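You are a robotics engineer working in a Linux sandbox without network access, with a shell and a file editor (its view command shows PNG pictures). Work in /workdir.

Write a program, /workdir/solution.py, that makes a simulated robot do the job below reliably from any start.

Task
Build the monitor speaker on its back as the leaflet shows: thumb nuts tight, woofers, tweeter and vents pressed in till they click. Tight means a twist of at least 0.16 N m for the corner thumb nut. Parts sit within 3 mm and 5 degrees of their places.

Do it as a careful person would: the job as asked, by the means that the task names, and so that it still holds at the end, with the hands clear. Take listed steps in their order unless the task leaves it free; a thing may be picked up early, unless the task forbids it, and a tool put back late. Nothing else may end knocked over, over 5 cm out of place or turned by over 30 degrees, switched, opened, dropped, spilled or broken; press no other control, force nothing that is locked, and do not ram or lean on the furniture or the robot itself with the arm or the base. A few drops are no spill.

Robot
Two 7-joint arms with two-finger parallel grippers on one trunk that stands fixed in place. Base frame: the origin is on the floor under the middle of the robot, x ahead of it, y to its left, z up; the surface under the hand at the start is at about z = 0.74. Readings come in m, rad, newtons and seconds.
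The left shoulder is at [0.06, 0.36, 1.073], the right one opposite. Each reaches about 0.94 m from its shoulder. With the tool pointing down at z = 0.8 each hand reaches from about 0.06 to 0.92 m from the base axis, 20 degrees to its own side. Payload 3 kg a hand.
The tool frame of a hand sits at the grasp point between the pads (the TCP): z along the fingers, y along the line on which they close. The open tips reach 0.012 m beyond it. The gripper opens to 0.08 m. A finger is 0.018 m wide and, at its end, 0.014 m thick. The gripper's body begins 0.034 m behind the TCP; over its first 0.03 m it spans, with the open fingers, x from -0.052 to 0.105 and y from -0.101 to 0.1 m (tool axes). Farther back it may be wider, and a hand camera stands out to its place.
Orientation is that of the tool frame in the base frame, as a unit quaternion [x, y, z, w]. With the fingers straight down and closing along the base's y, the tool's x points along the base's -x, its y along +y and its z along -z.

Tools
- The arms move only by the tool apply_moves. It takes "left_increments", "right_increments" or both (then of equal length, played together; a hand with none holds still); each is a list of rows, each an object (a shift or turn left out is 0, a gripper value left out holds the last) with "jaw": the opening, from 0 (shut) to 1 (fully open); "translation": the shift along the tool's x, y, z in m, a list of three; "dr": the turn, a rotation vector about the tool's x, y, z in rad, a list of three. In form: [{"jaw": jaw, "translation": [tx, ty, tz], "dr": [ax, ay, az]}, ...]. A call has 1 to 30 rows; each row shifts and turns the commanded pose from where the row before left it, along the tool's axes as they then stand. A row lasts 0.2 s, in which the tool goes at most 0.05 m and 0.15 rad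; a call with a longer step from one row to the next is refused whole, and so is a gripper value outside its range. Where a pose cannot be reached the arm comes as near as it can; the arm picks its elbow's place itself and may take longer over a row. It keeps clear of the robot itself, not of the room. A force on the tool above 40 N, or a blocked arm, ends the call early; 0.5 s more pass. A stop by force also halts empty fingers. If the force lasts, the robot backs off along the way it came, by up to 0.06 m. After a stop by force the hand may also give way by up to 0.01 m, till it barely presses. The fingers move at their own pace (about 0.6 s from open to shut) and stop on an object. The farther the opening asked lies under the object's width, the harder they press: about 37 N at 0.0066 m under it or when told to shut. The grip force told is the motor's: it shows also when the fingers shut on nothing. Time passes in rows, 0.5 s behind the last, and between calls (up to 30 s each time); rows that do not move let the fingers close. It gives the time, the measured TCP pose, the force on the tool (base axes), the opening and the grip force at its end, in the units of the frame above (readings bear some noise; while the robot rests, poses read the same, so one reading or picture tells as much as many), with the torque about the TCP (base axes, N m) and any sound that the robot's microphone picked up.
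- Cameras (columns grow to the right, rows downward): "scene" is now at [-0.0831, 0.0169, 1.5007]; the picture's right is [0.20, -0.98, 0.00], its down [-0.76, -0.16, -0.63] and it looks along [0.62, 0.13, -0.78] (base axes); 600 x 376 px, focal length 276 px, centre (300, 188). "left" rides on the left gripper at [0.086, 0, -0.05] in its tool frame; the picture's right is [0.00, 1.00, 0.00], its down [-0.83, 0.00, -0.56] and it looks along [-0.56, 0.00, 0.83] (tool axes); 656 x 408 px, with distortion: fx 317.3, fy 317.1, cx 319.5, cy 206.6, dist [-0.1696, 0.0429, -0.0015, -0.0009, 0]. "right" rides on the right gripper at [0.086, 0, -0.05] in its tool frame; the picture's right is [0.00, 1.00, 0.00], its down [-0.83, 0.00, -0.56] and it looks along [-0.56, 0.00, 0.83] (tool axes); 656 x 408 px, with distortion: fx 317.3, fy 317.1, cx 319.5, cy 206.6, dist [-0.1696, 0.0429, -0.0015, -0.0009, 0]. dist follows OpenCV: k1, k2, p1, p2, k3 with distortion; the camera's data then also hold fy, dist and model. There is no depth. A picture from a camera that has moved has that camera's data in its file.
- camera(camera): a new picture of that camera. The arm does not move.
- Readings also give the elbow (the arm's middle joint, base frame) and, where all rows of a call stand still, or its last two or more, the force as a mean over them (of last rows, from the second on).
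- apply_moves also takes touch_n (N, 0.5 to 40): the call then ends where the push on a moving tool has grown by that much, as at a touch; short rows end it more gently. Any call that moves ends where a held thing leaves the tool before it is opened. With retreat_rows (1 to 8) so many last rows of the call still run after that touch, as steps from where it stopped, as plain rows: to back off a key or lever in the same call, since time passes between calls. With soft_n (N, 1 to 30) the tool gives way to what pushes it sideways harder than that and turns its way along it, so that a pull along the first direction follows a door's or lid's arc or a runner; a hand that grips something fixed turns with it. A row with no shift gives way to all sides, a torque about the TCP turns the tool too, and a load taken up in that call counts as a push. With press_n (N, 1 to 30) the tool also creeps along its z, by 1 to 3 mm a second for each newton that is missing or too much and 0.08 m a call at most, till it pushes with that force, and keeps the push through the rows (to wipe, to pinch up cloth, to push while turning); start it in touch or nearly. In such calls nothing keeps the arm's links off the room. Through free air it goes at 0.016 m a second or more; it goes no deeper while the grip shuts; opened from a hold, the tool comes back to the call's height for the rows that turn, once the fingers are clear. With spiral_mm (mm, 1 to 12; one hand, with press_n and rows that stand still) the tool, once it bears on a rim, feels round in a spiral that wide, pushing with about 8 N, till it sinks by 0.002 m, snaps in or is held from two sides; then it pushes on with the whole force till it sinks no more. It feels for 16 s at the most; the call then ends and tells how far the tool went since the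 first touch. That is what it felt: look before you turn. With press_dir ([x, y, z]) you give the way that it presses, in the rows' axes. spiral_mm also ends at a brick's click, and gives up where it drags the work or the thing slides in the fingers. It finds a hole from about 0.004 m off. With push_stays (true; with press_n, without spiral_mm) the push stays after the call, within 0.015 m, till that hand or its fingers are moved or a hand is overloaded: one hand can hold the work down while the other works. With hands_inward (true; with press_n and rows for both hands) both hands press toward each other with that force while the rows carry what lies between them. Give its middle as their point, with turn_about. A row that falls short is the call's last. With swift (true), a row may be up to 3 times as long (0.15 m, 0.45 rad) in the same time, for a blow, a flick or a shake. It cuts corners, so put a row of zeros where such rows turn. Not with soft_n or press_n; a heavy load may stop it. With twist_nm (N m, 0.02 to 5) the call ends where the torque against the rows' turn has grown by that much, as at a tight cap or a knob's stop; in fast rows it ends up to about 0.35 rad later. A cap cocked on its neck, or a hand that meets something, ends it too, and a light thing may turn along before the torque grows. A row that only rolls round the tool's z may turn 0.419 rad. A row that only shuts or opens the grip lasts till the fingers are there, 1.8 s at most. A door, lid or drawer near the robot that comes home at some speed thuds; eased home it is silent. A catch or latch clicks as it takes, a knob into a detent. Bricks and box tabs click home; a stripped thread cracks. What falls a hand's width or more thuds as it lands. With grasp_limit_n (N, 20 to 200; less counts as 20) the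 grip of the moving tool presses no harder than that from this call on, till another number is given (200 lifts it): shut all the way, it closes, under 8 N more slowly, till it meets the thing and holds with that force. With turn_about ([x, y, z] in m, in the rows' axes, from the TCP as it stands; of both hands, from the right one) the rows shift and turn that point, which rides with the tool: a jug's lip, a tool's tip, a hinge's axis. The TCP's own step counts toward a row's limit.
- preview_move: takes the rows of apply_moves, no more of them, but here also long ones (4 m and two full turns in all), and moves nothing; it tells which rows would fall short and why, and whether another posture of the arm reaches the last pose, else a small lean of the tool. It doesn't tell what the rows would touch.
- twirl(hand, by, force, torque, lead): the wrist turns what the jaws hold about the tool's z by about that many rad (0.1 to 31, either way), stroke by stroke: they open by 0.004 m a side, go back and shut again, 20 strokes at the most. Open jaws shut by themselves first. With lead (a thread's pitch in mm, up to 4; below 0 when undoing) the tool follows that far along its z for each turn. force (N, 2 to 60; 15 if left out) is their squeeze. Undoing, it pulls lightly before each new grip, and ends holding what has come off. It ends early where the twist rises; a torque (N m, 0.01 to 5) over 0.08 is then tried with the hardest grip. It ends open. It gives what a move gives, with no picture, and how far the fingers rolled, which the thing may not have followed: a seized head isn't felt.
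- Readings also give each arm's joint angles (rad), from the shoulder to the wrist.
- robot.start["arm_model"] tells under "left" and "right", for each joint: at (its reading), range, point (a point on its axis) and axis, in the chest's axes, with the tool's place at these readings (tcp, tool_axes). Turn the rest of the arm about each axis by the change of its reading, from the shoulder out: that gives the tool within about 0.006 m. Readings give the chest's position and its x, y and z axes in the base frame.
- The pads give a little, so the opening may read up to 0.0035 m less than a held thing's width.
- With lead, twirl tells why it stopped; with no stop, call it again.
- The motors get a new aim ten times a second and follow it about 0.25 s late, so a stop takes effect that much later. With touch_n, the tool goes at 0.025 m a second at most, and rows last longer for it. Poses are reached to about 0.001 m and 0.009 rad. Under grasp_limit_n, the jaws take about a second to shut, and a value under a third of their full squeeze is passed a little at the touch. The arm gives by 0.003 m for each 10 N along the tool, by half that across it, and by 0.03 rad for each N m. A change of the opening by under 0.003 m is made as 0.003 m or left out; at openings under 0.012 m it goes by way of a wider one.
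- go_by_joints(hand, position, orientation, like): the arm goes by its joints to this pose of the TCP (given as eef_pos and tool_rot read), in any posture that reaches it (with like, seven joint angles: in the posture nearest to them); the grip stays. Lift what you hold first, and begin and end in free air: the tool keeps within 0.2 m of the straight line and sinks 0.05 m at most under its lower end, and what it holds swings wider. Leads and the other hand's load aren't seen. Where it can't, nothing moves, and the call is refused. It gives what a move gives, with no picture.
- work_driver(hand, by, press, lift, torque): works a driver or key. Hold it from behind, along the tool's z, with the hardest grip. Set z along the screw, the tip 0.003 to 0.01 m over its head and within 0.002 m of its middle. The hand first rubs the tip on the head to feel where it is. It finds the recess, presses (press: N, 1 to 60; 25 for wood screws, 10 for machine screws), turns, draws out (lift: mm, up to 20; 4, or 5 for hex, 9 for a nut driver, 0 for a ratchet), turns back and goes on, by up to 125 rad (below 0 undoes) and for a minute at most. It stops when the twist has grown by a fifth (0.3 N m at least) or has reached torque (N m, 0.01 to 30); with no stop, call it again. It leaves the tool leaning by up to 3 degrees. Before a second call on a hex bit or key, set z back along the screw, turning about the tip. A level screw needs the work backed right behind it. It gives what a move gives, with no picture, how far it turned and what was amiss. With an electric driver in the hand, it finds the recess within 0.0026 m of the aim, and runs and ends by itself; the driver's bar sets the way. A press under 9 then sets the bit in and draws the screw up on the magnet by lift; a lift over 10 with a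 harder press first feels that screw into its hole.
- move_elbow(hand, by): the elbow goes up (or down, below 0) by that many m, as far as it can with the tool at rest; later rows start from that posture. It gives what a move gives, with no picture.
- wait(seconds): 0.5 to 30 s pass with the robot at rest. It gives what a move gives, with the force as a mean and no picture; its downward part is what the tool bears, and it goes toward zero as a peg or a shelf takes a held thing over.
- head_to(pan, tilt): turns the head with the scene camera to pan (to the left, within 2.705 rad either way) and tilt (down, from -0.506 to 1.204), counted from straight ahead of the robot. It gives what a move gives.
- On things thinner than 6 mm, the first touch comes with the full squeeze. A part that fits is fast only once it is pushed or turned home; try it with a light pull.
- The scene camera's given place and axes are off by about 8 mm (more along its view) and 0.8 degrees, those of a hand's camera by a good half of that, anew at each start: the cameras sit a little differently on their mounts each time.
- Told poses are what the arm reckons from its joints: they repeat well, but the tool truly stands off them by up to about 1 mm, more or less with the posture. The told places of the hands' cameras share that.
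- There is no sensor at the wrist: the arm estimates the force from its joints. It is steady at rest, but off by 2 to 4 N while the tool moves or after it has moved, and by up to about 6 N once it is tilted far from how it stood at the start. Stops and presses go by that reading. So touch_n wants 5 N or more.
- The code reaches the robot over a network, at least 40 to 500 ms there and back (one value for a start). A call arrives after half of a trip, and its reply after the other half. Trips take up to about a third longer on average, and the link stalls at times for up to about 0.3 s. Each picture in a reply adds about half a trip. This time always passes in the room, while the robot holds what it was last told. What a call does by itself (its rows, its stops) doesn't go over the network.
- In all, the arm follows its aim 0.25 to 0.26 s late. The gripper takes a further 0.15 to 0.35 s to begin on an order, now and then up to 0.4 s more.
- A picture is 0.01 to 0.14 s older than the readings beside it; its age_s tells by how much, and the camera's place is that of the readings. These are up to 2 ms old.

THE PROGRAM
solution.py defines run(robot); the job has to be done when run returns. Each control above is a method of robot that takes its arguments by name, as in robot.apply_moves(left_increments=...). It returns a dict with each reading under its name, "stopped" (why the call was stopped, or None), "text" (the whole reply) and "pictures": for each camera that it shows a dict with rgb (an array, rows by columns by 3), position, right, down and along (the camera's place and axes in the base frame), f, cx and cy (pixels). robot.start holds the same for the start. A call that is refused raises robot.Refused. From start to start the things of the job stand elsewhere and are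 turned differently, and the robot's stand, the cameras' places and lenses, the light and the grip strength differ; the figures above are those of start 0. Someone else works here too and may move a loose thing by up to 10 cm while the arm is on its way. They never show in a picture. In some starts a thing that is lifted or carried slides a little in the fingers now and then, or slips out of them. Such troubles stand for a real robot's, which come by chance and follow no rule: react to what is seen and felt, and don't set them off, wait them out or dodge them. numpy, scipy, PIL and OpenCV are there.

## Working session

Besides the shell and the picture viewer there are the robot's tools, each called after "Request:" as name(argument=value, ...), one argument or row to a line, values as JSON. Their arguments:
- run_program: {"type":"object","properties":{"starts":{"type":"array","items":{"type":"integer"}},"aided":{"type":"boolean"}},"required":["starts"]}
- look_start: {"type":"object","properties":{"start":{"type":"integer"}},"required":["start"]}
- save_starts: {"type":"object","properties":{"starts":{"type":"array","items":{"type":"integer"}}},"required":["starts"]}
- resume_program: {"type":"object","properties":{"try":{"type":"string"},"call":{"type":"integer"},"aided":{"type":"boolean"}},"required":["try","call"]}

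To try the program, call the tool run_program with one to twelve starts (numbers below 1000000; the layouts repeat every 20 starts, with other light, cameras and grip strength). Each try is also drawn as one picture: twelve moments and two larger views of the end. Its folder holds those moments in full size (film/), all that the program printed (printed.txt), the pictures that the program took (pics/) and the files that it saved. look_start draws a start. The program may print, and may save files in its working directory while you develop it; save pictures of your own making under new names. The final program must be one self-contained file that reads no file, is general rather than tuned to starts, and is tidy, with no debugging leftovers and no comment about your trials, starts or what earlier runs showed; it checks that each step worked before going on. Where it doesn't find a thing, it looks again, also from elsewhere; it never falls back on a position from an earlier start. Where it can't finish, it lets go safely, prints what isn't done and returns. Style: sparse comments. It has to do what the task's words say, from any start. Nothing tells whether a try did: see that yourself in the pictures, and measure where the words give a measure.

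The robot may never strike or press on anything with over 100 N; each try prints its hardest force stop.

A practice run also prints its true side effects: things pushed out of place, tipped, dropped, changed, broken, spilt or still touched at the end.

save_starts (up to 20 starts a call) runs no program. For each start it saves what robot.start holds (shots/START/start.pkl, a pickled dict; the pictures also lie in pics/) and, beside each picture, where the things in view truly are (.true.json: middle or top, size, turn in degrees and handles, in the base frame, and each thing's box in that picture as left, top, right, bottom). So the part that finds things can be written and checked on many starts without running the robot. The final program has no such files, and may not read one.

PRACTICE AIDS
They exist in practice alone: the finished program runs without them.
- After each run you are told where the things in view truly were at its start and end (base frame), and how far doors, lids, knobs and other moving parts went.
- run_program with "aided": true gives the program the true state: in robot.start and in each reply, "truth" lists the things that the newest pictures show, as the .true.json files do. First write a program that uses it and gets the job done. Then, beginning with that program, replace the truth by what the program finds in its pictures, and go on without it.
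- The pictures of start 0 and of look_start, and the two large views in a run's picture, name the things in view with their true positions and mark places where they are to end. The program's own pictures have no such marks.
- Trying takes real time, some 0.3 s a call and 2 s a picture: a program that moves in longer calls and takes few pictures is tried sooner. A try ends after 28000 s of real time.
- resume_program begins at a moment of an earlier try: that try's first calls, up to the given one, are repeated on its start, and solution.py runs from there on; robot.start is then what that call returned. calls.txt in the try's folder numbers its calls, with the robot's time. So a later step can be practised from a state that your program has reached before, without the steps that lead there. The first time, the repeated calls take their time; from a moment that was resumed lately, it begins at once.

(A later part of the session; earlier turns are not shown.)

```bash
cd /workdir && ls && wc -l src/*.py && cat build.sh && cat src/g_job.py
```

```text
__pycache__
base0.py
build.sh
cc.sh
cl.sh
cut.sh
dbg.py
dev_collect.py
dev_common.py
dev_drop.py
dev_r.py
dev_x1.py
dev_x2.py
dev_x3.py
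dev_x4.py
dev_x5.py
dev_x6.py
dev_x7.py
dev_x8.py
dev_x9.py
dump.py
e1.py
ed.py
fix0.pkl
lib.py
mont.py
pfit.py
pics
runs
shots
show.py
solution.py
src
src_bak_024
src_bak_031
src_bak_038
src_bak_042
src_bak_047
start0
sumd.sh
t_b1.py
t_c1.py
t_cal.py
t_cal2.py
t_f1.py
t_f2.py
t_fr.py
t_fr2.py
t_h0.py
t_h1.py
t_h2.py
t_h3.py
t_h4.py
t_h5.py
t_h6.py
t_h7.py
t_h8.py
t_h9.py
t_i1.py
t_j1.py
t_j2.py
t_j3.py
t_k1.py
t_k2.py
t_k3.py
t_k4.py
t_k5.py
t_k6.py
t_l1.py
t_l2.py
t_l3.py
t_m1.py
t_n1.py
t_n5.py
t_n6.py
t_o1.py
t_p1.py
t_p2.py
t_p3.py
t_q1.py
t_q2.py
t_q3.py
t_reach.py
t_s1.py
t_s2.py
t_s3.py
t_v6.py
t_v7.py
t_w1.py
t_w2.py
v
vis0.py
   100 src/a_geom.py
   411 src/b_vision.py
   461 src/c_parts.py
   242 src/d_find.py
   250 src/e_arm.py
   303 src/f_bench.py
   586 src/g_job.py
  2353 total
#!/bin/sh
cd /workdir; cat src/*.py dev_common.py "$@" > solution.py; python -m py_compile solution.py


# ---------------------------------------------------------------- the job

LEANS = (0, -15, 15, -26, 26, -36, 36, -46, 46)


class Job(Bench):
    def build(self):
        self.begin()
        for _ in range(3):
            if not (self.speaker and self.rack):
                self.survey()
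        if not (self.speaker and self.rack):
            raise Trouble('the frame or the rack of boards was not found')
        for step in STEPS:
            if step[0].part is LONG_BOARD:
                self.make_room()
            for seat in sorted(step, key=lambda seat: -self.arms[0].stretch(self.place(seat))):
                self.fill(seat)

    def fill(self, seat):
        for attempts_left in range(7, -1, -1):
            try:
                self.free_hands()
                if attempts_left in (4, 1):
                    self.survey()
                arm = self.fetch(seat)
                thing = arm.load
                self.mount(arm, seat)
                break
            except Trouble as trouble:
                print(f'{seat.part.name}: {trouble}')
                if not attempts_left or isinstance(trouble, Hopeless):
                    raise
        self.loose.remove(thing)
        self.filled.append(seat)
        self.speaker.part = Speaker(self.filled)

    def free_hands(self):
        for arm in self.arms:
            if arm.load and not self.rack_up(arm):
                thing, grip = arm.load, arm.grip
                laid = thing.part.laid(grip)
                if laid is None:
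                    laid = pose(R=DOWN) @ inv(grip.T)
                    laid = raised(laid, max(-apply(laid, thing.part.points)[:, 2].min(), 14 * MM))
                T = self.free_place(arm, thing, grip, laid)
                if T is None:
                    raise Trouble(f'there is no room to put the {thing.part.name} down')
                self.set_down(arm, T)

    def rack_up(self, arm):
        """Stands a board back in the rack. Tells whether that could be done."""
        board = arm.load
        if board.slot is None or tilt_of(arm.grip.T) > 30 * DEG:
            return False
        for grow, yaw in product((1, 2.5), (0, 180)):
            held = board.slot @ spot(yaw=yaw) @ arm.grip.T
            if arm.strain(self.rack.T @ held) < np.inf:
                self.travel(arm, raised(self.rack.T @ held, 0.1))
                self.sight(arm.look(), self.rack)
                goal = self.rack.T @ held
                arm.settle(raised(goal, (Rack.rim + 6) * MM))
                if self.sway_down(arm, board.part, raised(goal, (Rack.rim - board.part.rim) * MM), grow):
                    arm.lower(goal)
                    arm.release().T = self.rack.T @ board.slot
                    arm.rise(40 * MM)
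                    return True
        return False

    # ---- getting a part into the right hand

    def best_turn(self, arm, seat, grip, thing):
        """The cost, the yaw and the height of release of the best way into the seat."""
        points = self.points(thing)
        return min((self.cost(arm, raised(self.place(seat, yaw) @ grip.T, height), grip.width + 10 * MM, points)
                    + 2 * k ** 0.5, yaw, height)
                   for yaw in seat.part.symmetry for k, height in enumerate(seat.part.let_go(grip)))

    def best_way(self, thing, seat, at_seat):
        """The cost, the hand and the grip with which the thing is best taken to the seat."""
        best, points = (np.inf, None, None), self.points(thing)
        for arm in self.arms:
            for grip in thing.part.grips:
                last = self.other(arm) if thing.part is LYING_VENT else arm
                key = last, seat, seat.part.grips[0] if isinstance(seat.part, Round) else grip
                if key not in at_seat:
                    at_seat[key] = self.best_turn(*key, thing)[0] + grip.cost
                if at_seat[key] < best[0]:
                    cost = at_seat[key] + self.cost(arm, thing.T @ grip.T, grip.opening, points)
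                    best = (cost, arm, grip) if cost < best[0] else best
        return best

    def choose(self, seat, at_seat):
        """The thing for the seat, with the other empty seats of its kind in mind."""
        things = [thing for thing in self.loose if thing.part.name == seat.part.name]
        for thing in things:
            if thing.state != 'resting' or norm(thing.p - self.place(seat)[:3, 3]) < 0.025:
                return thing
        seats = [seat] + [s for s in SEATS if s.part is seat.part and s is not seat and s not in self.filled]
        if things:
            costs = [[min(self.best_way(thing, s, at_seat)[0], 30) for thing in things] for s in seats[:len(things)]]
            return things[linear_sum_assignment(costs)[1][0]]

    def fetch(self, seat):
        """Gives the hand that then holds a part for the seat."""
        for _ in range(12):
            at_seat = {}
            thing, arm = self.choose(seat, at_seat), None
            if not thing:
                self.survey()
            elif thing.state == 'lost':
                self.look_for(self.arms[int(thing.p[1] < 0)], thing)
            elif thing.state == 'askew':
                arm = self.retrieve(thing, seat)
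            else:
                _, arm, grip = self.best_way(thing, seat, at_seat)
                if arm:
                    self.pick(arm, thing, grip)
                elif not self.relay(thing, seat):
                    self.survey()
            if arm and arm.load:
                return self.hand_over(arm, LYING_VENT.by_flange, VENT) if thing.part is LYING_VENT else arm
        raise Hopeless(f'no {seat.part.name} was found within reach')

    @contextmanager
    def ahead(self, seat):
        """Pretends for a while that the steps before the seat's are done."""
        done = [s for s in SEATS[:SEATS.index(seat)] if s.part is not seat.part]
        now = self.speaker.part, self.loose
        self.speaker.part = Speaker({*done, *self.filled})
        self.loose = [thing for thing in self.loose if all(thing.part.name != s.part.name for s in done)]
        yield
        self.speaker.part, self.loose = now

    def ways_out(self, thing):
        """Cost, hand and grip of the ways to lift the thing at all, the best first."""
        part, askew, ways = thing.part, thing.state == 'askew', []
        points = self.points() if askew else self.points(thing)
        for grip in part.grips + part.spare:
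            square = thing.T @ grip.T
            for T in [square] * askew + [nudge(plumb(square), [0, 0, 0, 0, lean * DEG, 0]) for lean in LEANS]:
                level = np.arctan2(T[2, 1], -T[2, 2])
                for slant in {np.clip(level, -a * DEG, a * DEG) for a in (part.slants if abs(level) > 0.1 else [0])}:
                    ways += self.depths(thing, grip, nudge(T, [0, 0, 0, slant, 0, 0]), slant, points)
        return sorted((way for way in ways if way[0] < np.inf), key=lambda way: way[0])

    def depths(self, thing, grip, deepest, slant, points):
        """The ways to lift the thing with the tool at that pose or somewhat higher."""
        askew, turns = thing.state == 'askew', slant if grip.width < 60 * MM else 0
        least = max(TABLE + 1.3 * MM - hand_bottom(deepest, grip.opening), 0 if askew else 3 * MM * (tilt_of(deepest) > 0.1))
        clear = apply(thing.T, thing.part.points)[:, 2].min() + 1.5 * MM - hand_bottom(deepest, grip.opening)
        for lift in {max(lift, least) for lift in ((0, 5 * MM, 10 * MM, clear) if askew else [0])}:
            T = backed(deepest, lift)
            way = grip.at(nudge(inv(thing.T) @ T, [0, 0, 0, -turns, 0, 0]), turns)
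            if T[2, 2] < -0.68 and (thing.part.pinched(inv(thing.T) @ T, way) if askew else lift < 5 * MM):
                cost = grip.cost + (tilt_of(T) + 1.3 * abs(slant)) / (15 * DEG) + (lift - least) / (8 * MM)
                yield from ((cost + self.cost(arm, T, way.opening, points), arm, way) for arm in self.arms)

    def relay(self, thing, seat):
        """Moves a thing to a place from which a hand can take it to its seat. Tells whether there is one."""
        at_seat = {}

        def lean(T):
            return np.arccos(np.clip((T @ inv(thing.part.rest))[2, 2], -1, 1))

        def suits(T):
            before, thing.T = thing.T, flat(*T[:2, 3], TABLE, yaw_of(T @ inv(thing.part.rest))) @ thing.part.rest
            with self.ahead(seat):
                cost = self.best_way(thing, seat, at_seat)[0]
            thing.T = before
            return cost < min(at_seat.values()) + slack

        ways = [(arm, grip, thing.part.laid(grip)) for _, arm, grip in self.ways_out(thing) if thing.slot is None]
        ways = [way for way in ways if way[2] is not None and lean(way[2]) < max(lean(thing.T) - 40 * DEG, 45 * DEG)]
        ways.sort(key=lambda way: lean(way[2]) > 45 * DEG)
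        ways = ways[:3] + [way for way in ways[3:] if way[0] is not ways[0][0]][:2]
        for slack, (arm, grip, laid) in product((2, 6), ways):
            T = self.free_place(arm, thing, grip, laid, suits, slack + 2)
            if T is not None:
                if self.pick(arm, thing, grip):
                    self.set_down(arm, T)
                return True
        return False

    def make_room(self):
        """Moves those things aside that the walls of the speaker are going to hem in."""
        def lifting(thing):
            return min((way[0] for way in self.ways_out(thing)), default=np.inf)

        for seat in [seat for seat in SEATS if isinstance(seat.part, Round)]:
            with self.ahead(seat):
                thing = self.choose(seat, {})
                hemmed = thing and thing.state == 'resting' and not self.best_way(thing, seat, {})[1]
                later = lifting(thing) if hemmed else 0
            if hemmed and lifting(thing) < later - 1:
                try:
                    self.relay(thing, seat)
                except Trouble as trouble:
                    print(f'{seat.part.name}: {trouble}')
                    self.free_hands()

    def retrieve(self, thing, seat):
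        """Picks up a fallen thing. Gives the hand that then holds it for the seat, unless it had to be put down again."""
        part, ways = thing.part, self.ways_out(thing)
        for _, arm, grip in ways:
            offsets = [offset(g.T, grip.T) for g in part.grips if abs(g.width - grip.width) < 1 * MM]
            usual = any(abs(off[0]) < 0.4 * part.radius + 5 * MM and norm(off[3:]) < 5 * DEG for off in offsets)
            if usual and (part is LYING_VENT or self.best_turn(arm, seat, grip, thing)[0] < np.inf):
                self.pick(arm, thing, grip)
                return arm
        for passes in ([part.grips], [part.by_ends, part.grips]) if isinstance(part, Board) else []:
            for _, arm, grip in [way for way in ways if way[2].width < 10 * MM or len(passes) == 2][:16]:
                last = arm if len(passes) == 2 else self.other(arm)
                if self.best_turn(last, seat, part.grips[0], thing)[0] < np.inf and self.meeting(arm, grip, passes[0]):
                    self.pick(arm, thing, grip)
                    for grips in passes:
                        arm = self.hand_over(arm, grips, part)
                    return arm
        if not self.relay(thing, seat):
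            if not (ways and self.carry_clear(thing, *ways[0][1:])):
                self.shove(thing)
            thing.state = 'lost'

    def carry_clear(self, thing, arm, grip):
        """Takes a thing as it lies to an open place. Tells whether there is one."""
        walls = KDTree(self.points(thing)[:, :2])
        laid = shifted(thing.T, -np.array([*thing.p[:2], apply(thing.T, thing.part.points)[:, 2].min()]))
        T = self.free_place(arm, thing, grip, laid, lambda T: walls.query(T[:2, 3])[0] > thing.part.radius + 0.07, 8)
        if T is not None:
            self.pick(arm, thing, grip)
            self.set_down(arm, T)
        return T is not None

    def shove(self, thing):
        """Pushes a thing that lies hemmed in on the table some way toward where there is more room."""
        own, points, pushes = apply(thing.T, thing.part.points), self.points(thing), []
        walls = KDTree(np.vstack([points, self.clutter[::4]])[:, :2])
        for way, across in (rz(yaw_of(thing.T) + a * DEG).T[:2] for a in range(0, 360, 90)):
            for side in np.linspace((own @ across).min() + 8 * MM, (own @ across).max() - 8 * MM, 5):
                strip = own[np.abs(own @ across - side) < 8 * MM]
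                before, after = (walls.query(strip[:, :2] + far * way[:2])[0].clip(0, 0.07) ** 0.5 for far in (0, 0.04))
                touch = [*(side * across + (strip @ way).min() * way)[:2], TABLE + 14 * MM]
                pushes.append((after.mean() - before.mean(), touch - 0.022 * way, touch + 0.03 * way))
        for gain, start, end in sorted(pushes, key=lambda push: -push[0]):
            if gain > 0 and walls.query(start[:2])[0] > 12 * MM and between(end[0], 0.3, 0.78):
                cost, yaw, arm = min(((self.cost(arm, upright(start, yaw), 0, np.vstack([own, points]))
                                       + self.cost(arm, upright(end, yaw), 0, points), yaw, arm)
                                      for arm in self.arms for yaw in np.arange(0, 360, 20) * DEG), key=lambda way: way[0])
                if cost < np.inf:
                    self.travel(arm, upright(start + 20 * MM * UP, yaw), 1 * MM)
                    if arm.lower(upright(start, yaw)) < 2.5 * MM:
                        arm.move(upright(end, yaw), touch_n=12)
                    return arm.rise(30 * MM)

    def meeting(self, giver, held, grips):
        """The pose in which a hand best offers what it holds, and the grip by which the other takes it."""
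        hand = np.vstack([solid.surface(0.008) for solid in HAND_BODY + fingers(held.width + 10 * MM)])
        best, choice = np.inf, None
        for grip in grips:
< truncated lines 366-383 >
....other(giver), giver.load, self.meeting(giver, giver.grip, grips)
        if not meeting:
            raise Trouble('the other hand cannot take it over')
        offer, grip = meeting
        self.travel(giver, offer)
        self.travel(taker, nudge(thing.T @ grip.T, [0, 0, -0.07, 0, 0, 0]), grip.opening, alone=False)
        taker.go(nudge(thing.T @ grip.T, [0, 0, -0.025, 0, 0, 0]), touch_n=10)
        found = locate_held(taker.look(), part, thing.T, giver.pose, (4, 2, 4, 2, 8, 2), giver.hand)
        if found.shows(part, 0.85):
            thing.T = found.T
        try:
            for _ in range(2):
                taker.move(thing.T @ grip.T, touch_n=8)
            if norm(offset(thing.T @ grip.T, taker.pose)[:3]) > (8 if isinstance(part, Board) else 5) * MM:
                raise Trouble('the other hand did not get to it')
            taker.take(thing, grip)
            giver.release()
            thing.part = part
        finally:
            idle = giver if taker.load else taker
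            idle.go(nudge(idle.aim, [0, 0, -0.05, 0, 0, 0]), step=0.02)
        self.park(giver)
        return taker

    # ---- putting a part into its seat

    def mount(self, arm, seat):
        part, thing, clicks = seat.part, arm.load, arm.clicks
        yaw, height = self.approach(arm, seat)
        if isinstance(part, Board):
            self.slot_in(arm, seat, yaw, height)
        elif part is PAD:
            arm.lower(raised(self.aim_at(arm, seat, yaw, height + 12 * MM), height - 1 * MM))
        elif isinstance(part, Plug):
            self.feel_in(arm, seat, yaw, part.let_go(arm.grip)[0])
        else:
            self.feel_in(arm, seat, yaw, (NUT.start if part is NUT else -1) * MM)
        if part is NUT:
            return self.tighten(arm, seat)
        arm.release()
        arm.rise((60 if part.radius > 0.03 else 30) * MM)
        thing.T = self.place(seat, yaw)
        if isinstance(part, Plug):
            self.press_home(arm, thing, clicks)
        elif not isinstance(part, Board):
            self.inspect(arm, thing, seat, yaw)
        elif height:
            self.inspect_board(self.other(arm), thing)

    def approach(self, arm, seat):
        """Brings the load high over its seat, and gives the yaw and the height at which to let it go."""
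        for _ in range(3):
            cost, yaw, height = self.best_turn(arm, seat, arm.grip, arm.load)
            if cost == np.inf:
                raise Trouble('its seat is out of reach')
            goal = self.place(seat, yaw) @ arm.grip.T
            self.travel(arm, raised(goal, max(SAFE - goal[2, 3], 0.14 if seat.part is BAFFLE else 0)))
            view = arm.look()
            if not isinstance(seat.part, Board):
                self.measure_load(arm, view, 0.55)
            if self.sight(view, self.speaker):
                return yaw, height
            self.look_for(arm, self.speaker)
        raise Trouble('the frame was not found')

    def aim_at(self, arm, seat, yaw, height):
        """Looks again from just over the seat, and sets the load that high over it."""
        arm.go(raised(self.place(seat, yaw) @ arm.grip.T, height + (50 if seat.part is BAFFLE else 8) * MM), touch_n=12)
        view = arm.look()
        self.measure_load(arm, view, 0.72)
        if seat.part is NUT and arm.grip.T[2, 3] > (NUT.top + 7) * MM:
            raise Trouble('it has slid to the fingertips')
        if not self.sight(view, self.speaker):
            yaw, _ = self.approach(arm, seat)
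            arm.go(raised(self.place(seat, yaw) @ arm.grip.T, height + 8 * MM), touch_n=12)
        goal = self.place(seat, yaw) @ arm.grip.T
        arm.settle(raised(goal, height))
        return goal

    def sway_down(self, arm, part, goal, grow):
        """Lowers the load a little past its seat's rim, swaying it. Tells whether it went in."""
        offsets = swaying(part.sway, 24, grow)
        heights = np.linspace(part.rim + 1.5, part.rim - 4.5, len(offsets)) * MM
        if arm.move(*[raised(goal, z) @ off for z, off in zip(heights, offsets)], touch_n=7):
            return True
        for more in (1.2, 2):
            if arm.over(goal) < (part.rim - 2.8) * MM:
                break
            if part is NUT:
                arm.press(8, [np.eye(4)] * 3, spiral_mm=2 * more)
            else:
                arm.press(6, swaying(part.sway, 18, grow * more))
        return arm.over(goal) < (part.rim - 2.8) * MM

    def push_down(self, arm, part, goal, depth):
        for _ in range(3):
            if arm.lower(raised(arm.aim, depth - arm.aim[2, 3] + goal[2, 3])) < 2.5 * MM:
                return True
            arm.press(6, swaying(part.sway, 12))
            if arm.over(goal) < depth + 2.5 * MM:
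                return True
        return False

    def on_stud(self, arm, seat):
        view = arm.look()
        self.measure_load(arm, view, 0.6)
        self.sight(view, self.speaker)
        off = offset(self.place(seat), arm.load.T)
        return norm(off[:2]) < 3.5 * MM and off[2] < (NUT.rim - 2) * MM

    def feel_in(self, arm, seat, yaw, depth):
        """Sets the load in until it is only depth over its seat."""
        part = seat.part
        for grow in (1, 1.3, 1.7):
            if grow > 1:
                yaw, _ = self.approach(arm, seat)
            goal = self.aim_at(arm, seat, yaw, (part.rim + 4) * MM)
            sunk = self.sway_down(arm, part, goal, grow) and self.push_down(arm, part, goal, depth)
            if self.on_stud(arm, seat) if part is NUT else sunk:
                return
            low = arm.pose
            arm.rise((part.rim + 10) * MM - arm.over(goal))
            if part is NUT and arm.bears() > 6:
                # The speaker came along, so the thread has caught after all.
                arm.lower(low, 12)
                return
        raise Trouble('it did not go in')

    def watch_from(self, arm, T):
        """A pose from which the other hand sees the face of a board that this one holds over T."""
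        watcher, points, best = self.other(arm), self.points(arm.load), (np.inf, None)
        limb = np.linspace(arm.shoulder, arm.wrist_point(arm.pose), 20)
        for turn in [side + a for side in (90, 270) for a in range(-60, 61, 10)]:
            yaw = yaw_of(T) + turn * DEG
            for distance in (0.2, 0.24):
                goal = upright([*T[:2, 3], 0.97] - rz(yaw) @ [distance, 0, 0], yaw, rz(yaw) @ [0, -25 * DEG, 0])
                own = np.linspace(watcher.shoulder, watcher.wrist_point(goal), 20)
                apart = np.linalg.norm(own[:, None] - limb, axis=-1).min()
                cost = watcher.strain(goal) / 2 + (wrap(turn - 90, 180) / 30) ** 2 + 20 * distance \
                    + 3 * ramp(apart, 0.28, 0.18)
                if cost < best[0] and apart > 0.18 and self.clearance(goal, 0.08, points) > 30 * MM:
                    best = cost, goal
        if best[1] is None:
            raise Trouble('the other hand cannot see the board')
        return best[1]

    def watch(self, arm, T):
        """Measures by the other hand's camera how the board sits. Gives its lower corners' heights over T."""
        view, board = self.other(arm).look(), arm.load
        frame = Thing(self.speaker.part, self.speaker.T)
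        found = locate(view, frame.part, frame.T, 5 * MM, 0, (5, 5, 1, 0, 0, 1), self.solids(self.speaker) + arm.hand)
        if not found.shows(frame.part, 0.65):
            raise Trouble('the frame is not where it was')
        frame.T = found.T
        tool = frame.T @ inv(self.speaker.T) @ arm.pose
        found = locate_held(view, board.part, tool @ inv(arm.grip.T), tool, board.part.in_hand, arm.hand + frame.solids)
        if found.share > 0.5 and found.count >= 30:
            arm.grip = arm.grip.at(inv(found.T) @ tool)
            board.T = arm.pose @ inv(arm.grip.T)
        return apply(board.T, [[s * board.part.radius, 0, 0] for s in (-1, 1)])[:, 2] - T[2, 3]

    def slot_in(self, arm, seat, yaw, height):
        part = seat.part
        self.travel(self.other(arm), self.watch_from(arm, self.place(seat)), 0.08, alone=False)
        for grow in (1, 1, 1.4, 1.4, 1.8):
            self.watch(arm, self.place(seat))
            arm.settle(raised(self.place(seat, yaw) @ arm.grip.T, (part.rim + 8) * MM))
            self.sight(arm.look(), self.speaker)
            self.watch(arm, self.place(seat))
            goal = self.place(seat, yaw) @ arm.grip.T
            arm.settle(raised(goal, (part.rim + 4) * MM))
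            self.sway_down(arm, part, goal, grow)
            if self.watch(arm, self.place(seat)).max() < (part.rim - 2) * MM:
                goal = self.place(seat, yaw) @ arm.grip.T
                arm.go(raised(goal, arm.over(goal) - 1 * MM), touch_n=12)
                for _ in range(3):
                    if arm.lower(raised(goal, height - 2 * MM), 8) < 4 * MM:
                        return
                    arm.press(6, swaying(part.sway, 12, 0.7))
            arm.rise((part.rim + 12) * MM - arm.over(goal))
        raise Trouble('it did not go into its slots')

    def stroke_room(self, arm, p, yaw):
        """The yaw at which a stroke on a nut at p begins, and how far it may turn."""
        points = self.points(self.speaker, *[t for t in self.loose if norm(t.p - p) < 0.02])

        def room(way):
            for a in np.arange(1, 19) * 10 * DEG:
                turned = upright(p + 16 * MM * UP, yaw + way * a)
                if arm.strain(turned) == np.inf or self.clearance(turned, 32 * MM, points) < 10 * MM:
                    return a - 10 * DEG
            return np.pi

        back, on = room(1), room(-1)
        if back + on < 0.5:
            raise Trouble('there is no room to turn it')
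        stroke = min(back + on, 3.2)
        return yaw + stroke * back / (back + on), stroke

    def tighten(self, arm, seat):
        yaw = yaw_and_lean(arm.pose)[0]
        first, stroke = self.stroke_room(arm, self.place(seat)[:3, 3], yaw)
        arm.roll(max(0, wrap(yaw - first + stroke / 2) + stroke / 2))
        nut = arm.release()
        for angle in (44, 24, 24, 12):
            tight = self.run_down(arm, seat, angle)
            arm.jaw(32 * MM, grasp_limit_n=200)
            arm.rise(30 * MM)
            if self.nut_height(arm, nut, seat) < 2.5 * MM and tight:
                return
        self.faults.append('a thumb nut is not tight')

    def run_down(self, arm, seat, angle):
        """Turns the nut by the angle with a light grip, then home with the hardest. Tells whether it is tight."""
        p = self.place(seat)[:3, 3] + 16 * MM * UP
        first, stroke = self.stroke_room(arm, self.place(seat)[:3, 3], yaw_and_lean(arm.pose)[0])
        arm.settle(upright(p, first - stroke))
        if not all(arm.stroke(stroke, 20) for _ in range(int(angle / stroke + 1))):
            return False
        # A hard twist may turn the frame; gripped across this spoke, the nut then stays between the pads.
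        spoke, middle, spare = np.arctan2(*(p - self.speaker.p)[1::-1]), first - stroke / 2, (stroke - 0.5) / 2
        yaw = middle + np.clip(wrap(spoke - middle, np.pi), -spare, spare)
        arm.jaw(32 * MM)
        arm.settle(upright(p, yaw - 0.25))
        if not all(arm.stroke(0.5, 200) for _ in range(2)):
            return False
        arm.jaw(32 * MM)
        arm.go(upright(p, yaw + 0.25))
        return arm.meets_twist(0.18)

    def nut_height(self, arm, nut, seat):
        """How far over the baffle the nut stands on its stud."""
        for _ in range(3):
            view = arm.look()
            if self.sight(view, self.speaker):
                fits = [fit([view], NUT, raised(self.place(seat), z), (0.3, 0.3, 2, 0, 0, 0)) for z in (0, 3 * MM, 6 * MM)]
                found = max(fits, key=lambda found: found.count)
                if found.shows(NUT, 0.8):
                    nut.T = found.T
                    return offset(self.place(seat), nut.T)[2]
            else:
                self.look_for(arm, self.speaker)
            self.travel(arm, raised(self.place(seat, self.best_turn(arm, seat, NUT.grips[0], nut)[1]) @ NUT.grips[0].T, 0.04))
        nut.state = 'lost'
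        raise Trouble('it came off its stud')

    @staticmethod
    def check(thing, found, height, aside=np.inf):
        """Objects if the thing was found to stand higher than it should, or off to a side."""
        part, off = thing.part, offset(thing.T, found.T)
        lift = (apply(found.T, part.points) - apply(thing.T, part.points))[:, 2].max()
        if found.shows(part, 0.85):
            thing.T = found.T
            if lift > height or norm(off[:2]) > aside:
                raise Trouble('it does not sit right')

    def inspect(self, arm, thing, seat, yaw):
        view = arm.look()
        if thing.part is not BAFFLE:
            self.sight(view, self.speaker)
        thing.T = self.place(seat, yaw)
        self.check(thing, locate_seated(view, thing.part, thing.T, self.speaker.solids), 3.2 * MM, 3 * MM)

    def inspect_board(self, watcher, board):
        """For a board that was left to slide the rest of its way down."""
        view, solids = watcher.look(), self.speaker.solids + self.other(watcher).hand
        fits = [fit([view], board.part, raised(board.T, z), (1, 1, 3, 0.1, 3, 0.1), solids, board.T)
                for z in np.arange(0, 40, 2) * MM]
        found = max(fits, key=lambda found: found.count)
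        if found.share > 0.85 and not fits[0].shows(board.part):
            self.check(board, found, 5 * MM)

    def press_home(self, arm, plug, clicks):
        """Pushes on the flange with both fingertips, harder each time, until it clicks."""
        part, yaw, depth = plug.part, yaw_and_lean(arm.aim)[0], plug.p[2]
        for forces in ((14, 26, 32), (26, 36)):
            self.check(plug, locate(arm.look(), part, plug.T, 3 * MM, 0, (2, 2, 2, 3, 3, 0), self.speaker.solids), 7 * MM)
            goal = upright([*plug.p[:2], depth + (part.top + 12) * MM], yaw)
            arm.go(raised(goal, 12 * MM), opening=part.apart * MM, touch_n=12)
            arm.settle(raised(goal, 8 * MM))
            arm.lower(goal)
            for force in forces:
                if arm.clicks == clicks:
                    arm.press(force, [np.eye(4)] * 8)
            arm.rise(30 * MM)
            if arm.clicks > clicks:
                return
        self.faults.append(f'a {part.name} did not click')

    def finish(self):
        try:
            self.free_hands()
        except Trouble as trouble:
            print(f'could not put down what was held: {trouble}')
        for arm in self.arms:
            with suppress(Trouble):
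                self.park(arm)


def run(robot):
    job = Job(robot)
    try:
        job.build()
    except Exception as trouble:
        print(f'stopped: {trouble}')
    job.finish()
    faults = job.faults + [f'a {seat.part.name} is not fitted' for seat in SEATS if seat not in job.filled]
    print('not done: ' + '; '.join(faults) if faults else 'the speaker is built')
```

```bash
cd /workdir && cat src/e_arm.py && sed -n 1,250p src/c_parts.py
```

```text
# ---------------------------------------------------------------- arms

class Trouble(Exception):
    """A step went wrong."""


class Hopeless(Trouble):
    """Trying again would not help."""


def upright(p, yaw, lean=(0, 0, 0)):
    """Tool pose with the fingers down, turned by yaw and then leaned (base axes)."""
    return pose(p, rot(lean) @ rz(yaw) @ DOWN)


def yaw_and_lean(T):
    axis = np.cross(-UP, T[:3, 2])
    lean = unit(axis) * np.arctan2(norm(axis), -T[2, 2])
    return yaw_of(rot(-lean) @ T[:3, :3] @ DOWN), lean


def rows_through(poses):
    steps = [offset(a, b) for a, b in zip(poses, poses[1:])]
    return [{'translation': step[:3].tolist(), 'dr': step[3:].tolist()} for step in steps]


def rolling(angle):
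    n = int(abs(angle) / 0.41) + 1
    return [{'dr': [0, 0, angle / n]}] * n


def swaying(sway, n, grow=1.0):
    """Small offsets of the tool that sweep the play of a part over its seat, from and to rest."""
    k = np.arange(1, n + 1)
    size = grow * np.minimum(1, np.minimum(k, n - k) / 3)
    periods = (6.5, 6.5, 10) if sway[0] == sway[1] else (11, 6, 8.5)
    x, y, turn = (size * a * np.sin(2 * np.pi * k / period + phase)
                  for a, period, phase in zip(sway, periods, (np.pi / 2, 0, 0)))
    return [spot(*values) for values in zip(x, y, 0 * k, turn)]


class Arm:
    REACH, INNER, WRIST, TOOL = 0.775, 0.305, 150 * DEG, 0.24
    POSTURE = [-0.78, -0.5, 0, 2.6, 0, 1, -0.78]

    def __init__(self, robot, readings, side):
        self.robot, self.readings, self.side = robot, readings, side
        self.sign = 1 if side == 'left' else -1
        self.shoulder = np.array([0.06, 0.36 * self.sign])
        self.home = upright([0.3, 0.6 * self.sign, 1.05], 0)
        self.lens_fix, self.white = np.eye(4), None
        self.aim = self.pose
        self.load = self.grip = None
        self.clicks, self.unreached = 0, []

    def read(self, name):
        return self.readings[f'{self.side}_{name}']

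    @property
    def pose(self):
        return pose(self.read('eef_pos'), Rotation.from_quat(self.read('tool_rot')).as_matrix())

    @property
    def gap(self):
        return self.read('finger_gap')

    @property
    def hand(self):
        return [solid.moved(self.pose) for solid in HAND_BODY + fingers(self.gap)]

    def over(self, goal):
        return self.pose[2, 3] - goal[2, 3]

    def bears(self):
        self.call('wait', seconds=0.5)
        return -self.read('force')[2]

    def holds(self, grip):
        if self.read('finger_force') <= 1.5:
            self.readings.update(self.robot.wait(seconds=0.5), stopped=self.readings['stopped'])
        return 3 * MM < self.gap < grip.width + 3 * MM and self.read('finger_force') > 1.5

    def call(self, control, **arguments):
        try:
            reply = getattr(self.robot, control)(**arguments)
        except self.robot.Refused as refusal:
            raise Trouble(f'{control} was refused: {refusal}')
        self.readings.update(reply)
        self.clicks += 'snap' in reply['text']
        if self.load:
            self.load.T = self.pose @ inv(self.grip.T)
            if not self.holds(self.grip):
                lost, self.load, self.aim = self.load, None, self.pose
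                lost.state = 'lost'
                raise Trouble(f'the {lost.part.name} slipped out of the fingers')
        return reply

    def play(self, rows, **options):
        return self.call('apply_moves', **{self.side + '_increments': rows}, **options)

    def look(self):
        picture = self.call('camera', camera=self.side)['pictures'][self.side]
        view = View(picture, self.lens_fix, self.pose, self.gap, self.white)
        view.carried = self.load.body if self.load else []
        return view

    @property
    def twist(self):
        """The upper arm's roll. It creeps as the arm works, until the wrist runs out of turn."""
        return abs(self.read('joint angles')[2])

    def lift_elbow(self):
        if self.twist > 0.5:
            with suppress(Trouble):
                self.call('move_elbow', hand=self.side, by=0.3)

    def unwind(self):
        if self.twist > 0.4 and not self.load:
            with suppress(Trouble):
                self.call('go_by_joints', hand=self.side, position=self.home[:3, 3].tolist(),
                          orientation=Rotation.from_matrix(self.home[:3, :3]).as_quat().tolist(), like=self.POSTURE)
                self.aim = self.pose

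    def wrist_point(self, T):
        return T[:2, 3] - self.TOOL * T[:2, 2]

    def stretch(self, T):
        return norm(self.wrist_point(T) - self.shoulder) + 0.09 * tilt_of(T) ** 2

    def wrist(self, p, yaw):
        """The last joint's turn away from the middle of its range."""
        d = p[:2] - self.shoulder
        return wrap(yaw - np.arctan2(d[1], d[0]) + self.sign * 45 * DEG)

    def strain(self, T):
        """Small where the pose is easy for the arm, infinite where it is out of reach."""
        stretch, wrist = self.stretch(T), abs(self.wrist(T[:3, 3], yaw_and_lean(T)[0]))
        if not self.INNER < stretch < self.REACH or wrist > self.WRIST or self.wrist_point(T)[0] < 0.2:
            return np.inf
        if sum(norm(T[:2, 3] - U[:2, 3]) < 0.02 and norm(offset(T, U)[3:]) < 0.5 for U in self.unreached) > 1:
            return np.inf
        return (wrist / self.WRIST) ** 2 + ramp(stretch, 0.68, self.REACH) + ramp(stretch, 0.34, self.INNER)

    def path(self, start, goal, step):
        """Poses from start to goal that keep off the shoulder and turn the way that the wrist allows."""
        (yaw0, lean0), (yaw1, lean1) = yaw_and_lean(start), yaw_and_lean(goal)
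        p0, p1 = start[:3, 3], goal[:3, 3]
        turn = wrap(yaw1 - yaw0)
        if abs(turn) > 0.3 or norm(p1 - p0) > 0.05:
            swing = wrap(self.wrist(p0, 0) - self.wrist(p1, 0))
            turn = self.wrist(p1, yaw1) - self.wrist(p0, yaw0) + swing
        angle = abs(turn) + norm(lean1 - lean0)
        n = int(np.ceil(max(norm(p1 - p0) / step, angle / min(0.14, 10 * step), 1)))
        poses = [upright(p0 + t * (p1 - p0), yaw0 + t * turn, lean0 + t * (lean1 - lean0))
                 for t in np.linspace(0, 1, n + 1)]
        spokes = [self.wrist_point(T) - self.shoulder for T in poses]
        least = min(self.INNER, norm(spokes[0]), norm(spokes[-1]))
        poses = [shifted(T, [*unit(d) * max(0, least - norm(d)), 0]) for T, d in zip(poses, spokes)]
        if any(norm(offset(a, b)[:3]) > 0.049 for a, b in zip(poses, poses[1:])):
            return self.path(start, goal, 0.8 * step)
        return poses[1:]

    def move(self, *goals, step=0.045, opening=None, **options):
        """Goes through the goals, and tells whether it got there without a stop."""
        poses = [self.aim]
        for goal in goals:
            poses += self.path(poses[-1], goal, step)
        rows = rows_through(poses)
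        if opening is not None:
            rows[0]['jaw'] = min(opening / 0.08, 1)
        for i in range(0, len(rows), 30):
            stopped = self.play(rows[i:i + 30], **options)['stopped']
            if stopped:
                break
        off = offset(poses[-1], self.pose)
        arrived = not stopped and norm(off[:3]) < 5 * MM and norm(off[3:]) < 0.03
        self.aim = poses[-1] if arrived else self.pose
        return arrived

    def go(self, goal, **options):
        """The force reading is rough while the arm moves, so one stop is not yet an obstacle."""
        if not self.move(goal, **options) and not self.move(goal, **{**options, 'touch_n': 9}):
            self.unreached += [goal] * (0 if self.twist > 1 else 1 if self.readings['stopped'] else 2)
            raise Trouble(f'the {self.side} arm did not get where it was sent')

    def rise(self, height):
        self.go(backed(self.aim, height), step=0.015)

    def settle(self, goal):
        """Goes to the goal and works off what the joints' friction leaves of the way."""
        self.go(goal, touch_n=12)
        for _ in range(3):
            off = offset(goal, self.pose)
            if norm(off[:2]) < 0.45 * MM and abs(off[5]) < 0.004:
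                break
            self.aim = nudge(goal, off / 2)
            self.go(goal)

    def lower(self, goal, force=7):
        """Goes down onto the goal, or until it touches. Gives the height that is left."""
        for _ in range(3):
            before = self.over(goal)
            self.move(goal, step=0.005, touch_n=force)
            if not 2.5 * MM < self.over(goal) < before - 1 * MM:
                break
        return self.over(goal)

    def press(self, force, offsets, **options):
        reply = self.play(rows_through([np.eye(4), *offsets]), press_n=force, **options)
        self.aim = self.pose
        return reply

    def roll(self, angle, before=(), **options):
        """Turns about the fingers' axis, clockwise from above, after the rows given."""
        self.play([*before, *rolling(angle), {}, {}], **options)
        self.aim = nudge(self.aim, [0, 0, 0, 0, 0, angle])

    def stroke(self, angle, force):
        """Opens, turns back by the angle, grips and turns on with a slight push. Tells whether it has hold."""
        self.aim = nudge(self.aim, [0, 0, 0, 0, 0, -angle])
        self.roll(angle, [{'jaw': 0.38}, {'translation': [0, 0, -1 * MM]}, *rolling(-angle), {'jaw': 0},
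                          {'translation': [0, 0, 1 * MM]}], grasp_limit_n=force)
        return self.gap > 15 * MM

    def meets_twist(self, torque):
        """Whether what is between the fingers resists a turn with that torque."""
        reply = self.call('twirl', hand=self.side, by=0.6, force=40, torque=torque)
        self.aim = self.pose
        return 'rose to the torque' in reply['text']

    def jaw(self, opening, **options):
        if self.play([{'jaw': min(opening / 0.08, 1)}], **options)['stopped']:
            self.aim = self.pose

    def take(self, thing, grip):
        x, _, z = offset(grip.on(thing.T), self.pose)[:3]
        self.play([{'jaw': 0}, *[{}] * (5 if thing.part.soft else 0)], grasp_limit_n=20 if thing.part.soft else 200)
        if grip.slant:
            self.rise(15 * MM)
        if not self.holds(grip) or self.gap < 0.3 * grip.width:
            self.jaw(grip.opening)
            raise Trouble(f'the fingers missed the {thing.part.name}')
        self.load, self.grip = thing, grip.at(nudge(grip.T, [x, 0, z, 0, 0, 0]))

    def release(self):
        thing, self.load = self.load, None
        self.jaw(self.grip.width + 10 * MM)
        return thing


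# ---------------------------------------------------------------- parts

CORNERS = [(a, b) for a in (-1, 1) for b in (-1, 1)]
BAFFLE_REST = TABLE + 23 * MM
FLOOR, POST_TOP, STUD_TOP, FACE = 14, 84, 105, 93
GREEN = np.array([1, -0.4, 0.3])
YELLOW = np.array([-0.8, -0.2, 0.3])
ORANGE = np.array([-1, 0, 0.5])


def spot(x=0, y=0, z=0, yaw=0):
    """A pose from millimetres and degrees."""
    return flat(x * MM, y * MM, z * MM, yaw * DEG)


class Grip:
    """Where the tool sits on a part, how wide the part is there, how wide the fingers come, and how poor it is.

    If they come at a slant, they turn the part by that angle as they shut."""

    def __init__(self, T, width, opening, cost=0, slant=0):
        self.T, self.width, self.opening, self.cost, self.slant = T, width * MM, opening * MM, cost, slant

    def at(self, T, slant=0):
        return Grip(T, self.width / MM, min(self.opening / MM + 20 * abs(slant), 80), self.cost, slant)

    def on(self, T):
        """The tool's pose before it shuts on a part at T."""
        return nudge(T @ self.T, [0, 0, 0, self.slant, 0, 0])


def from_above(width, opening, z, yaws=range(0, 360, 15), x=0, frame=np.eye(4), cost=0):
    return [Grip(frame @ spot(x, 0, z, yaw) @ pose(R=DOWN), width, opening, cost) for yaw in yaws]


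def top_edges(solid, eye, colour, crease, spacing):
    edges = box_edges(solid, eye, colour, crease, spacing)
    return edges[edges[:, 2] > solid.T[2, 3] + solid.half[2] - 1e-5]


def circles(radius, *heights, n=12):
    return np.vstack([ring(radius, z, ANY, n=n)[:, :3] for z in heights])


def grid(*axes):
    return np.array(list(product(*axes))) * MM


def either_way_up(height):
    return [spot(), pose([0, 0, height * MM], DOWN)]


def beyond(x, y, half_x, half_y):
    return np.maximum(np.abs(x) - half_x, np.abs(y) - half_y)


def between(value, low, high):
    return (low <= value) & (value <= high)


class Part:
    """Sizes are in mm about the middle of the part's underside.

    Its signs pair regions, seen from above at its level, with the tints that they have or lack.
    It meets its seat when it is rim above it, and is swayed (mm, mm, degrees) to find the way in.
    Its spare grips only serve to move it out of a tight place.
    Its skin is points that show its tint from any side; turned over by a flip it is the same."""
    rest, turns, ends, least = spot(), range(0, 180, 10), (0,), 0.7
    symmetry, flips, hover, spare, tint = (0, 180), [spot()], 45, [], None
    soft, feet, slants = False, 0, (0, 15)
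    in_hand = (4, 1, 4, 1, 6, 2)

    @property
    def body(self):
        return self.solids

    @cached_property
    def points(self):
        return np.vstack([solid.surface() for solid in self.body])

    def pieces(self):
        return [(solid, self.tint) for solid in self.body]

    def as_held(self, grip, gap):
        return self

    def oriented(self, views, T, solids):
        return T

    def pinched(self, T, grip):
        """Whether the pads of a tool at T, in the part's frame, shut on its whole width."""
        x, y, z = apply(inv(T), self.points).T
        y = y[(np.abs(x) < 9 * MM) & (np.abs(y) < grip.opening / 2) & between(z, -9 * MM, 9.5 * MM)]
        return len(y) > 0 and np.ptp(y) > 0.92 * grip.width - 4 * MM

    def laid(self, grip):
        """How a hand with that grip can set the part on the level z = 0: so that it rights itself, or on its side."""
        for tip in (0, 10, -10, 20, -20, 30, -30, 90, -90, 103, -103):
            T = nudge(self.rest @ grip.T, [0, 0, 0, 0, tip * DEG, 0]) @ inv(grip.T)
            T = raised(T, -apply(T, self.points)[:, 2].min() if tip else 0)
            short = 1.5 * MM - hand_bottom(T @ grip.T, grip.opening)
            if short < (4 if abs(tip) < 90 else 16) * MM and tilt_of(T @ grip.T) < 52 * DEG:
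                return raised(T, max(short, 0))

    def let_go(self, grip):
        """How far over its seat the part may be when the fingers open, the best first."""
        return [0.0]


class Round(Part):
    turns, symmetry = [0], range(0, 360, 15)
    in_hand = (0.15, 0.5, 4, 0.3, 0.3, 0)
    sway = (1, 1, 0)


class Frame(Part):
    name, radius, least, tint = 'speaker frame', 0.13, 0.48, 'black'
    base = box(-114.7, 114.7, -59.7, 59.7, 0, FLOOR)
    posts = [piece for a, b in CORNERS for piece in (
        box(a * 99.5, a * 108.5, b * 44.4, b * 54.5, FLOOR, POST_TOP),
        box(a * 94.4, a * 100.5, b * 39.3, b * 45.4, FLOOR, POST_TOP),
        box(a * 94.4, a * 99, b * 52.7, b * 54.5, FLOOR, POST_TOP),
        box(a * 107.7, a * 109.5, b * 39.3, b * 44, FLOOR, POST_TOP))]
    studs = [drum(2.85, POST_TOP, STUD_TOP - 0.5, 104 * a, 49 * b) for a, b in CORNERS]
    pins = [drum(2.4, FLOOR, 21.4, 17 * a, 28 * a) for a in (-1, 1)]
    ridges = [ridge for a, b in CORNERS for ridge in (
        box(62.2 * a - 17.7, 62.2 * a + 17.7, 29.6 * b, 33.4 * b, FLOOR, 18.5),
        box(62.2 * a + 25.6 * b, 62.2 * a + 29.4 * b, -17.7, 17.7, FLOOR, 18.5))]
    solids = posts + studs
    body = [base] + studs + [box(a * 94, a * 110, b * 39, b * 55, FLOOR, POST_TOP) for a, b in CORNERS]
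    level, turns = FLOOR, range(0, 180, 5)

    def pieces(self):
        return [(solid, self.tint) for solid in [self.base, *self.solids]]

    def signs(self, x, y):
        out = beyond(x, y, 115, 60)
        return [(out < -20, 'slate', True), (between(out, -12, 0), 'slate', True),
                (between(out, 2, 14), 'slate', False)]

    def edges(self, eye):
        return np.vstack([box_edges(self.base, eye, DARK, spacing=6)]
                         + [box_edges(ridge, eye, DARK, spacing=8) for ridge in self.ridges]
                         + [drum_edges(pin, eye, LIGHT, n=12) for pin in self.pins]
                         + [drum_edges(stud, eye, ANY, n=10) for stud in self.studs]
                         + [top_edges(post, eye, ANY, ANY, 3) for post in self.posts]
                         + [box_edges(post, eye, ANY, spacing=7) for post in self.posts])


class Crossover(Part):
    name, radius, level = 'crossover board', 0.045, 2
    solids = [box(-25, 25, -36, 36, 0, 1.5), drum(11.4, 0, 20.3), drum(13.4, 18.3, 20.3),
              drum(4.8, 0, 11.8, -13, 26), drum(4.8, 0, 11.8, 13, -26)]
    grips = from_above(26, 44, 22, (90, 270)) + from_above(26, 44, 25, (0, 180))
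    spare = from_above(26, 44, 25, cost=1)
    rim, sway = 7.5, (0.9, 0.9, 1)
    tint, skin = 'green', np.r_[grid((-23.5, 23.5), np.linspace(-34.5, 34.5, 7), [1]), grid((-12, 0, 12), (-34.5, 34.5), [1])]

    def signs(self, x, y):
        out, r = beyond(x, y, 25, 36), np.hypot(x, y)
        return [((out < 0) & (r > 18), 'green', True), (r < 10, 'green', False),
                (between(out, 2, 10), 'green', False)]

    def edges(self, eye):
        coil = ring(13.4, 20.3, np.array([-0.5, 1, 0]))
        return np.vstack([box_edges(self.solids[0], eye, GREEN, spacing=3), coil[coil[:, 6:8] @ eye[:2] < 0]]
                         + [ring(2.75, 1.5, -GREEN, 17 * a, 28 * a, 12) for a in (-1, 1)]
                         + [drum_edges(cap, eye, YELLOW, n=12) for cap in self.solids[3:]])


class Pad(Part):
    name, radius, level, least = 'damping pad', 0.037, 28, 0.6
    grips = (from_above(48, 68, 19, (90, 270)) + from_above(48, 68, 22, (90, 270), cost=3)
             + from_above(56, 76, 19, (0, 180), -5, cost=0.5) + from_above(56, 76, 19, (0, 180), 5, cost=0.5))
    spare = [grip for a in (0, -12, 12, -24, 24) for grip in
             from_above(52, 76, 22, (90 + a, 270 + a), cost=1 + abs(a) / 12)
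             + from_above(60, 80, 22, (a, 180 + a), cost=1 + abs(a) / 12)]
    soft, in_hand = True, (0.1, 0.3, 3, 0.2, 0.3, 0.3)
    rim, tint, skin, flips = 5.5, 'wool', grid((-21, 0, 21), (-25, 0, 25), (3, 27)), either_way_up(30)

    def __init__(self, x=24, y=28):
        self.block = box(-x, x, -y, y, 0, 30)
        self.solids = [box(2 - x, x - 2, 2 - y, y - 2, 2, 28)]

    @property
    def body(self):
        return [self.block]

    def let_go(self, grip):
        return np.arange(0, 16, 5) * MM

    def as_held(self, grip, gap):
        half = gap / 2 / MM
        return Pad(x=half) if abs(grip.T[0, 1]) > 0.7 else Pad(y=half)

    def signs(self, x, y):
        out = beyond(x, y, 24, 28)
        return [(out < -10, 'felt', True), (between(out, -8, 0), 'felt', True),
                (between(out, 2, 10), 'felt', False), (between(out, 12, 22), 'felt', False)]

    def edges(self, eye):
        return box_edges(self.block, eye, ANY, spacing=3, rounding=4)


class Board(Part):
    grips, hover = from_above(6, 24, 65, (0, 180)), 115
    rim, sway, in_hand = 70, (0.4, 1.2, 0.3), (8, 0.2, 8, 0.1, 8, 0.1)
    tint, flips, slants = 'walnut', either_way_up(70), (0, 15, 30)

    def __init__(self, name, half):
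        self.name, self.radius = name, half * MM
        self.solids = [box(-half, half, -3, 3, 0, 70)]
        flat_down = pose([0, 0, 35 * MM], rot([90 * DEG, 0, 0]))
        self.by_ends = [grip for end in (-90, 90) for x in (0, -18, 18) for grip in from_above(
            6, 40, half - 5, (0, 180), x, pose([0, 0, 35 * MM], rot([0, end * DEG, 0])), abs(x) / 18)]
        self.spare = self.by_ends + [grip for x in (0, -0.35, 0.35, -0.7, 0.7) for grip in
                                     from_above(6, 14, 65, (0, 180), x * half, cost=2 + 2 * abs(x))
                                     + from_above(70, 80, 0, (0, 180), x * half, flat_down, abs(x))]
        self.skin = grid(np.linspace(1 - half, half - 1, 6), (-2, 2), (1, 35, 69))

    def let_go(self, grip):
        return np.arange(0, 40, 6) * MM

    def edges(self, eye):
        return box_edges(self.solids[0], eye, ANY, ANY, 3, 1)


class Rack(Part):
    """With the boards that stand in its slots."""
    name, radius, level, turns, least = 'board rack', 0.12, 26, range(0, 180, 5), 0.5
    ends, tint, rim = (0, 180), 'walnut', 17.5
    slots = [spot(0, 45, 8), spot(0, 0, 8), spot(-58, -45, 8), spot(58, -45, 8)]
    body = [box(-105, 105, -59.5, 59.5, 0, 26)]

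    def __init__(self, boards=()):
        self.boards = boards
        self.solids = ([box(-105, 105, -59.5, 59.5, 0, 8)]
                       + [box(-105, 105, y + 3.8 * s, y + 11.4 * s, 8, 25.5) for y in (-45, 0, 45) for s in (-1, 1)]
                       + [board.part.solids[0].moved(board.slot) for board in boards])

    def pieces(self):
        return [(solid, self.tint) for solid in self.solids]

    def signs(self, x, y):
        out = beyond(x, y, 105, 60)
        return [(out < -20, 'wood', True), (between(out, -12, 0), 'wood', True),
                (between(out, 4, 30), 'wood', False)]
```

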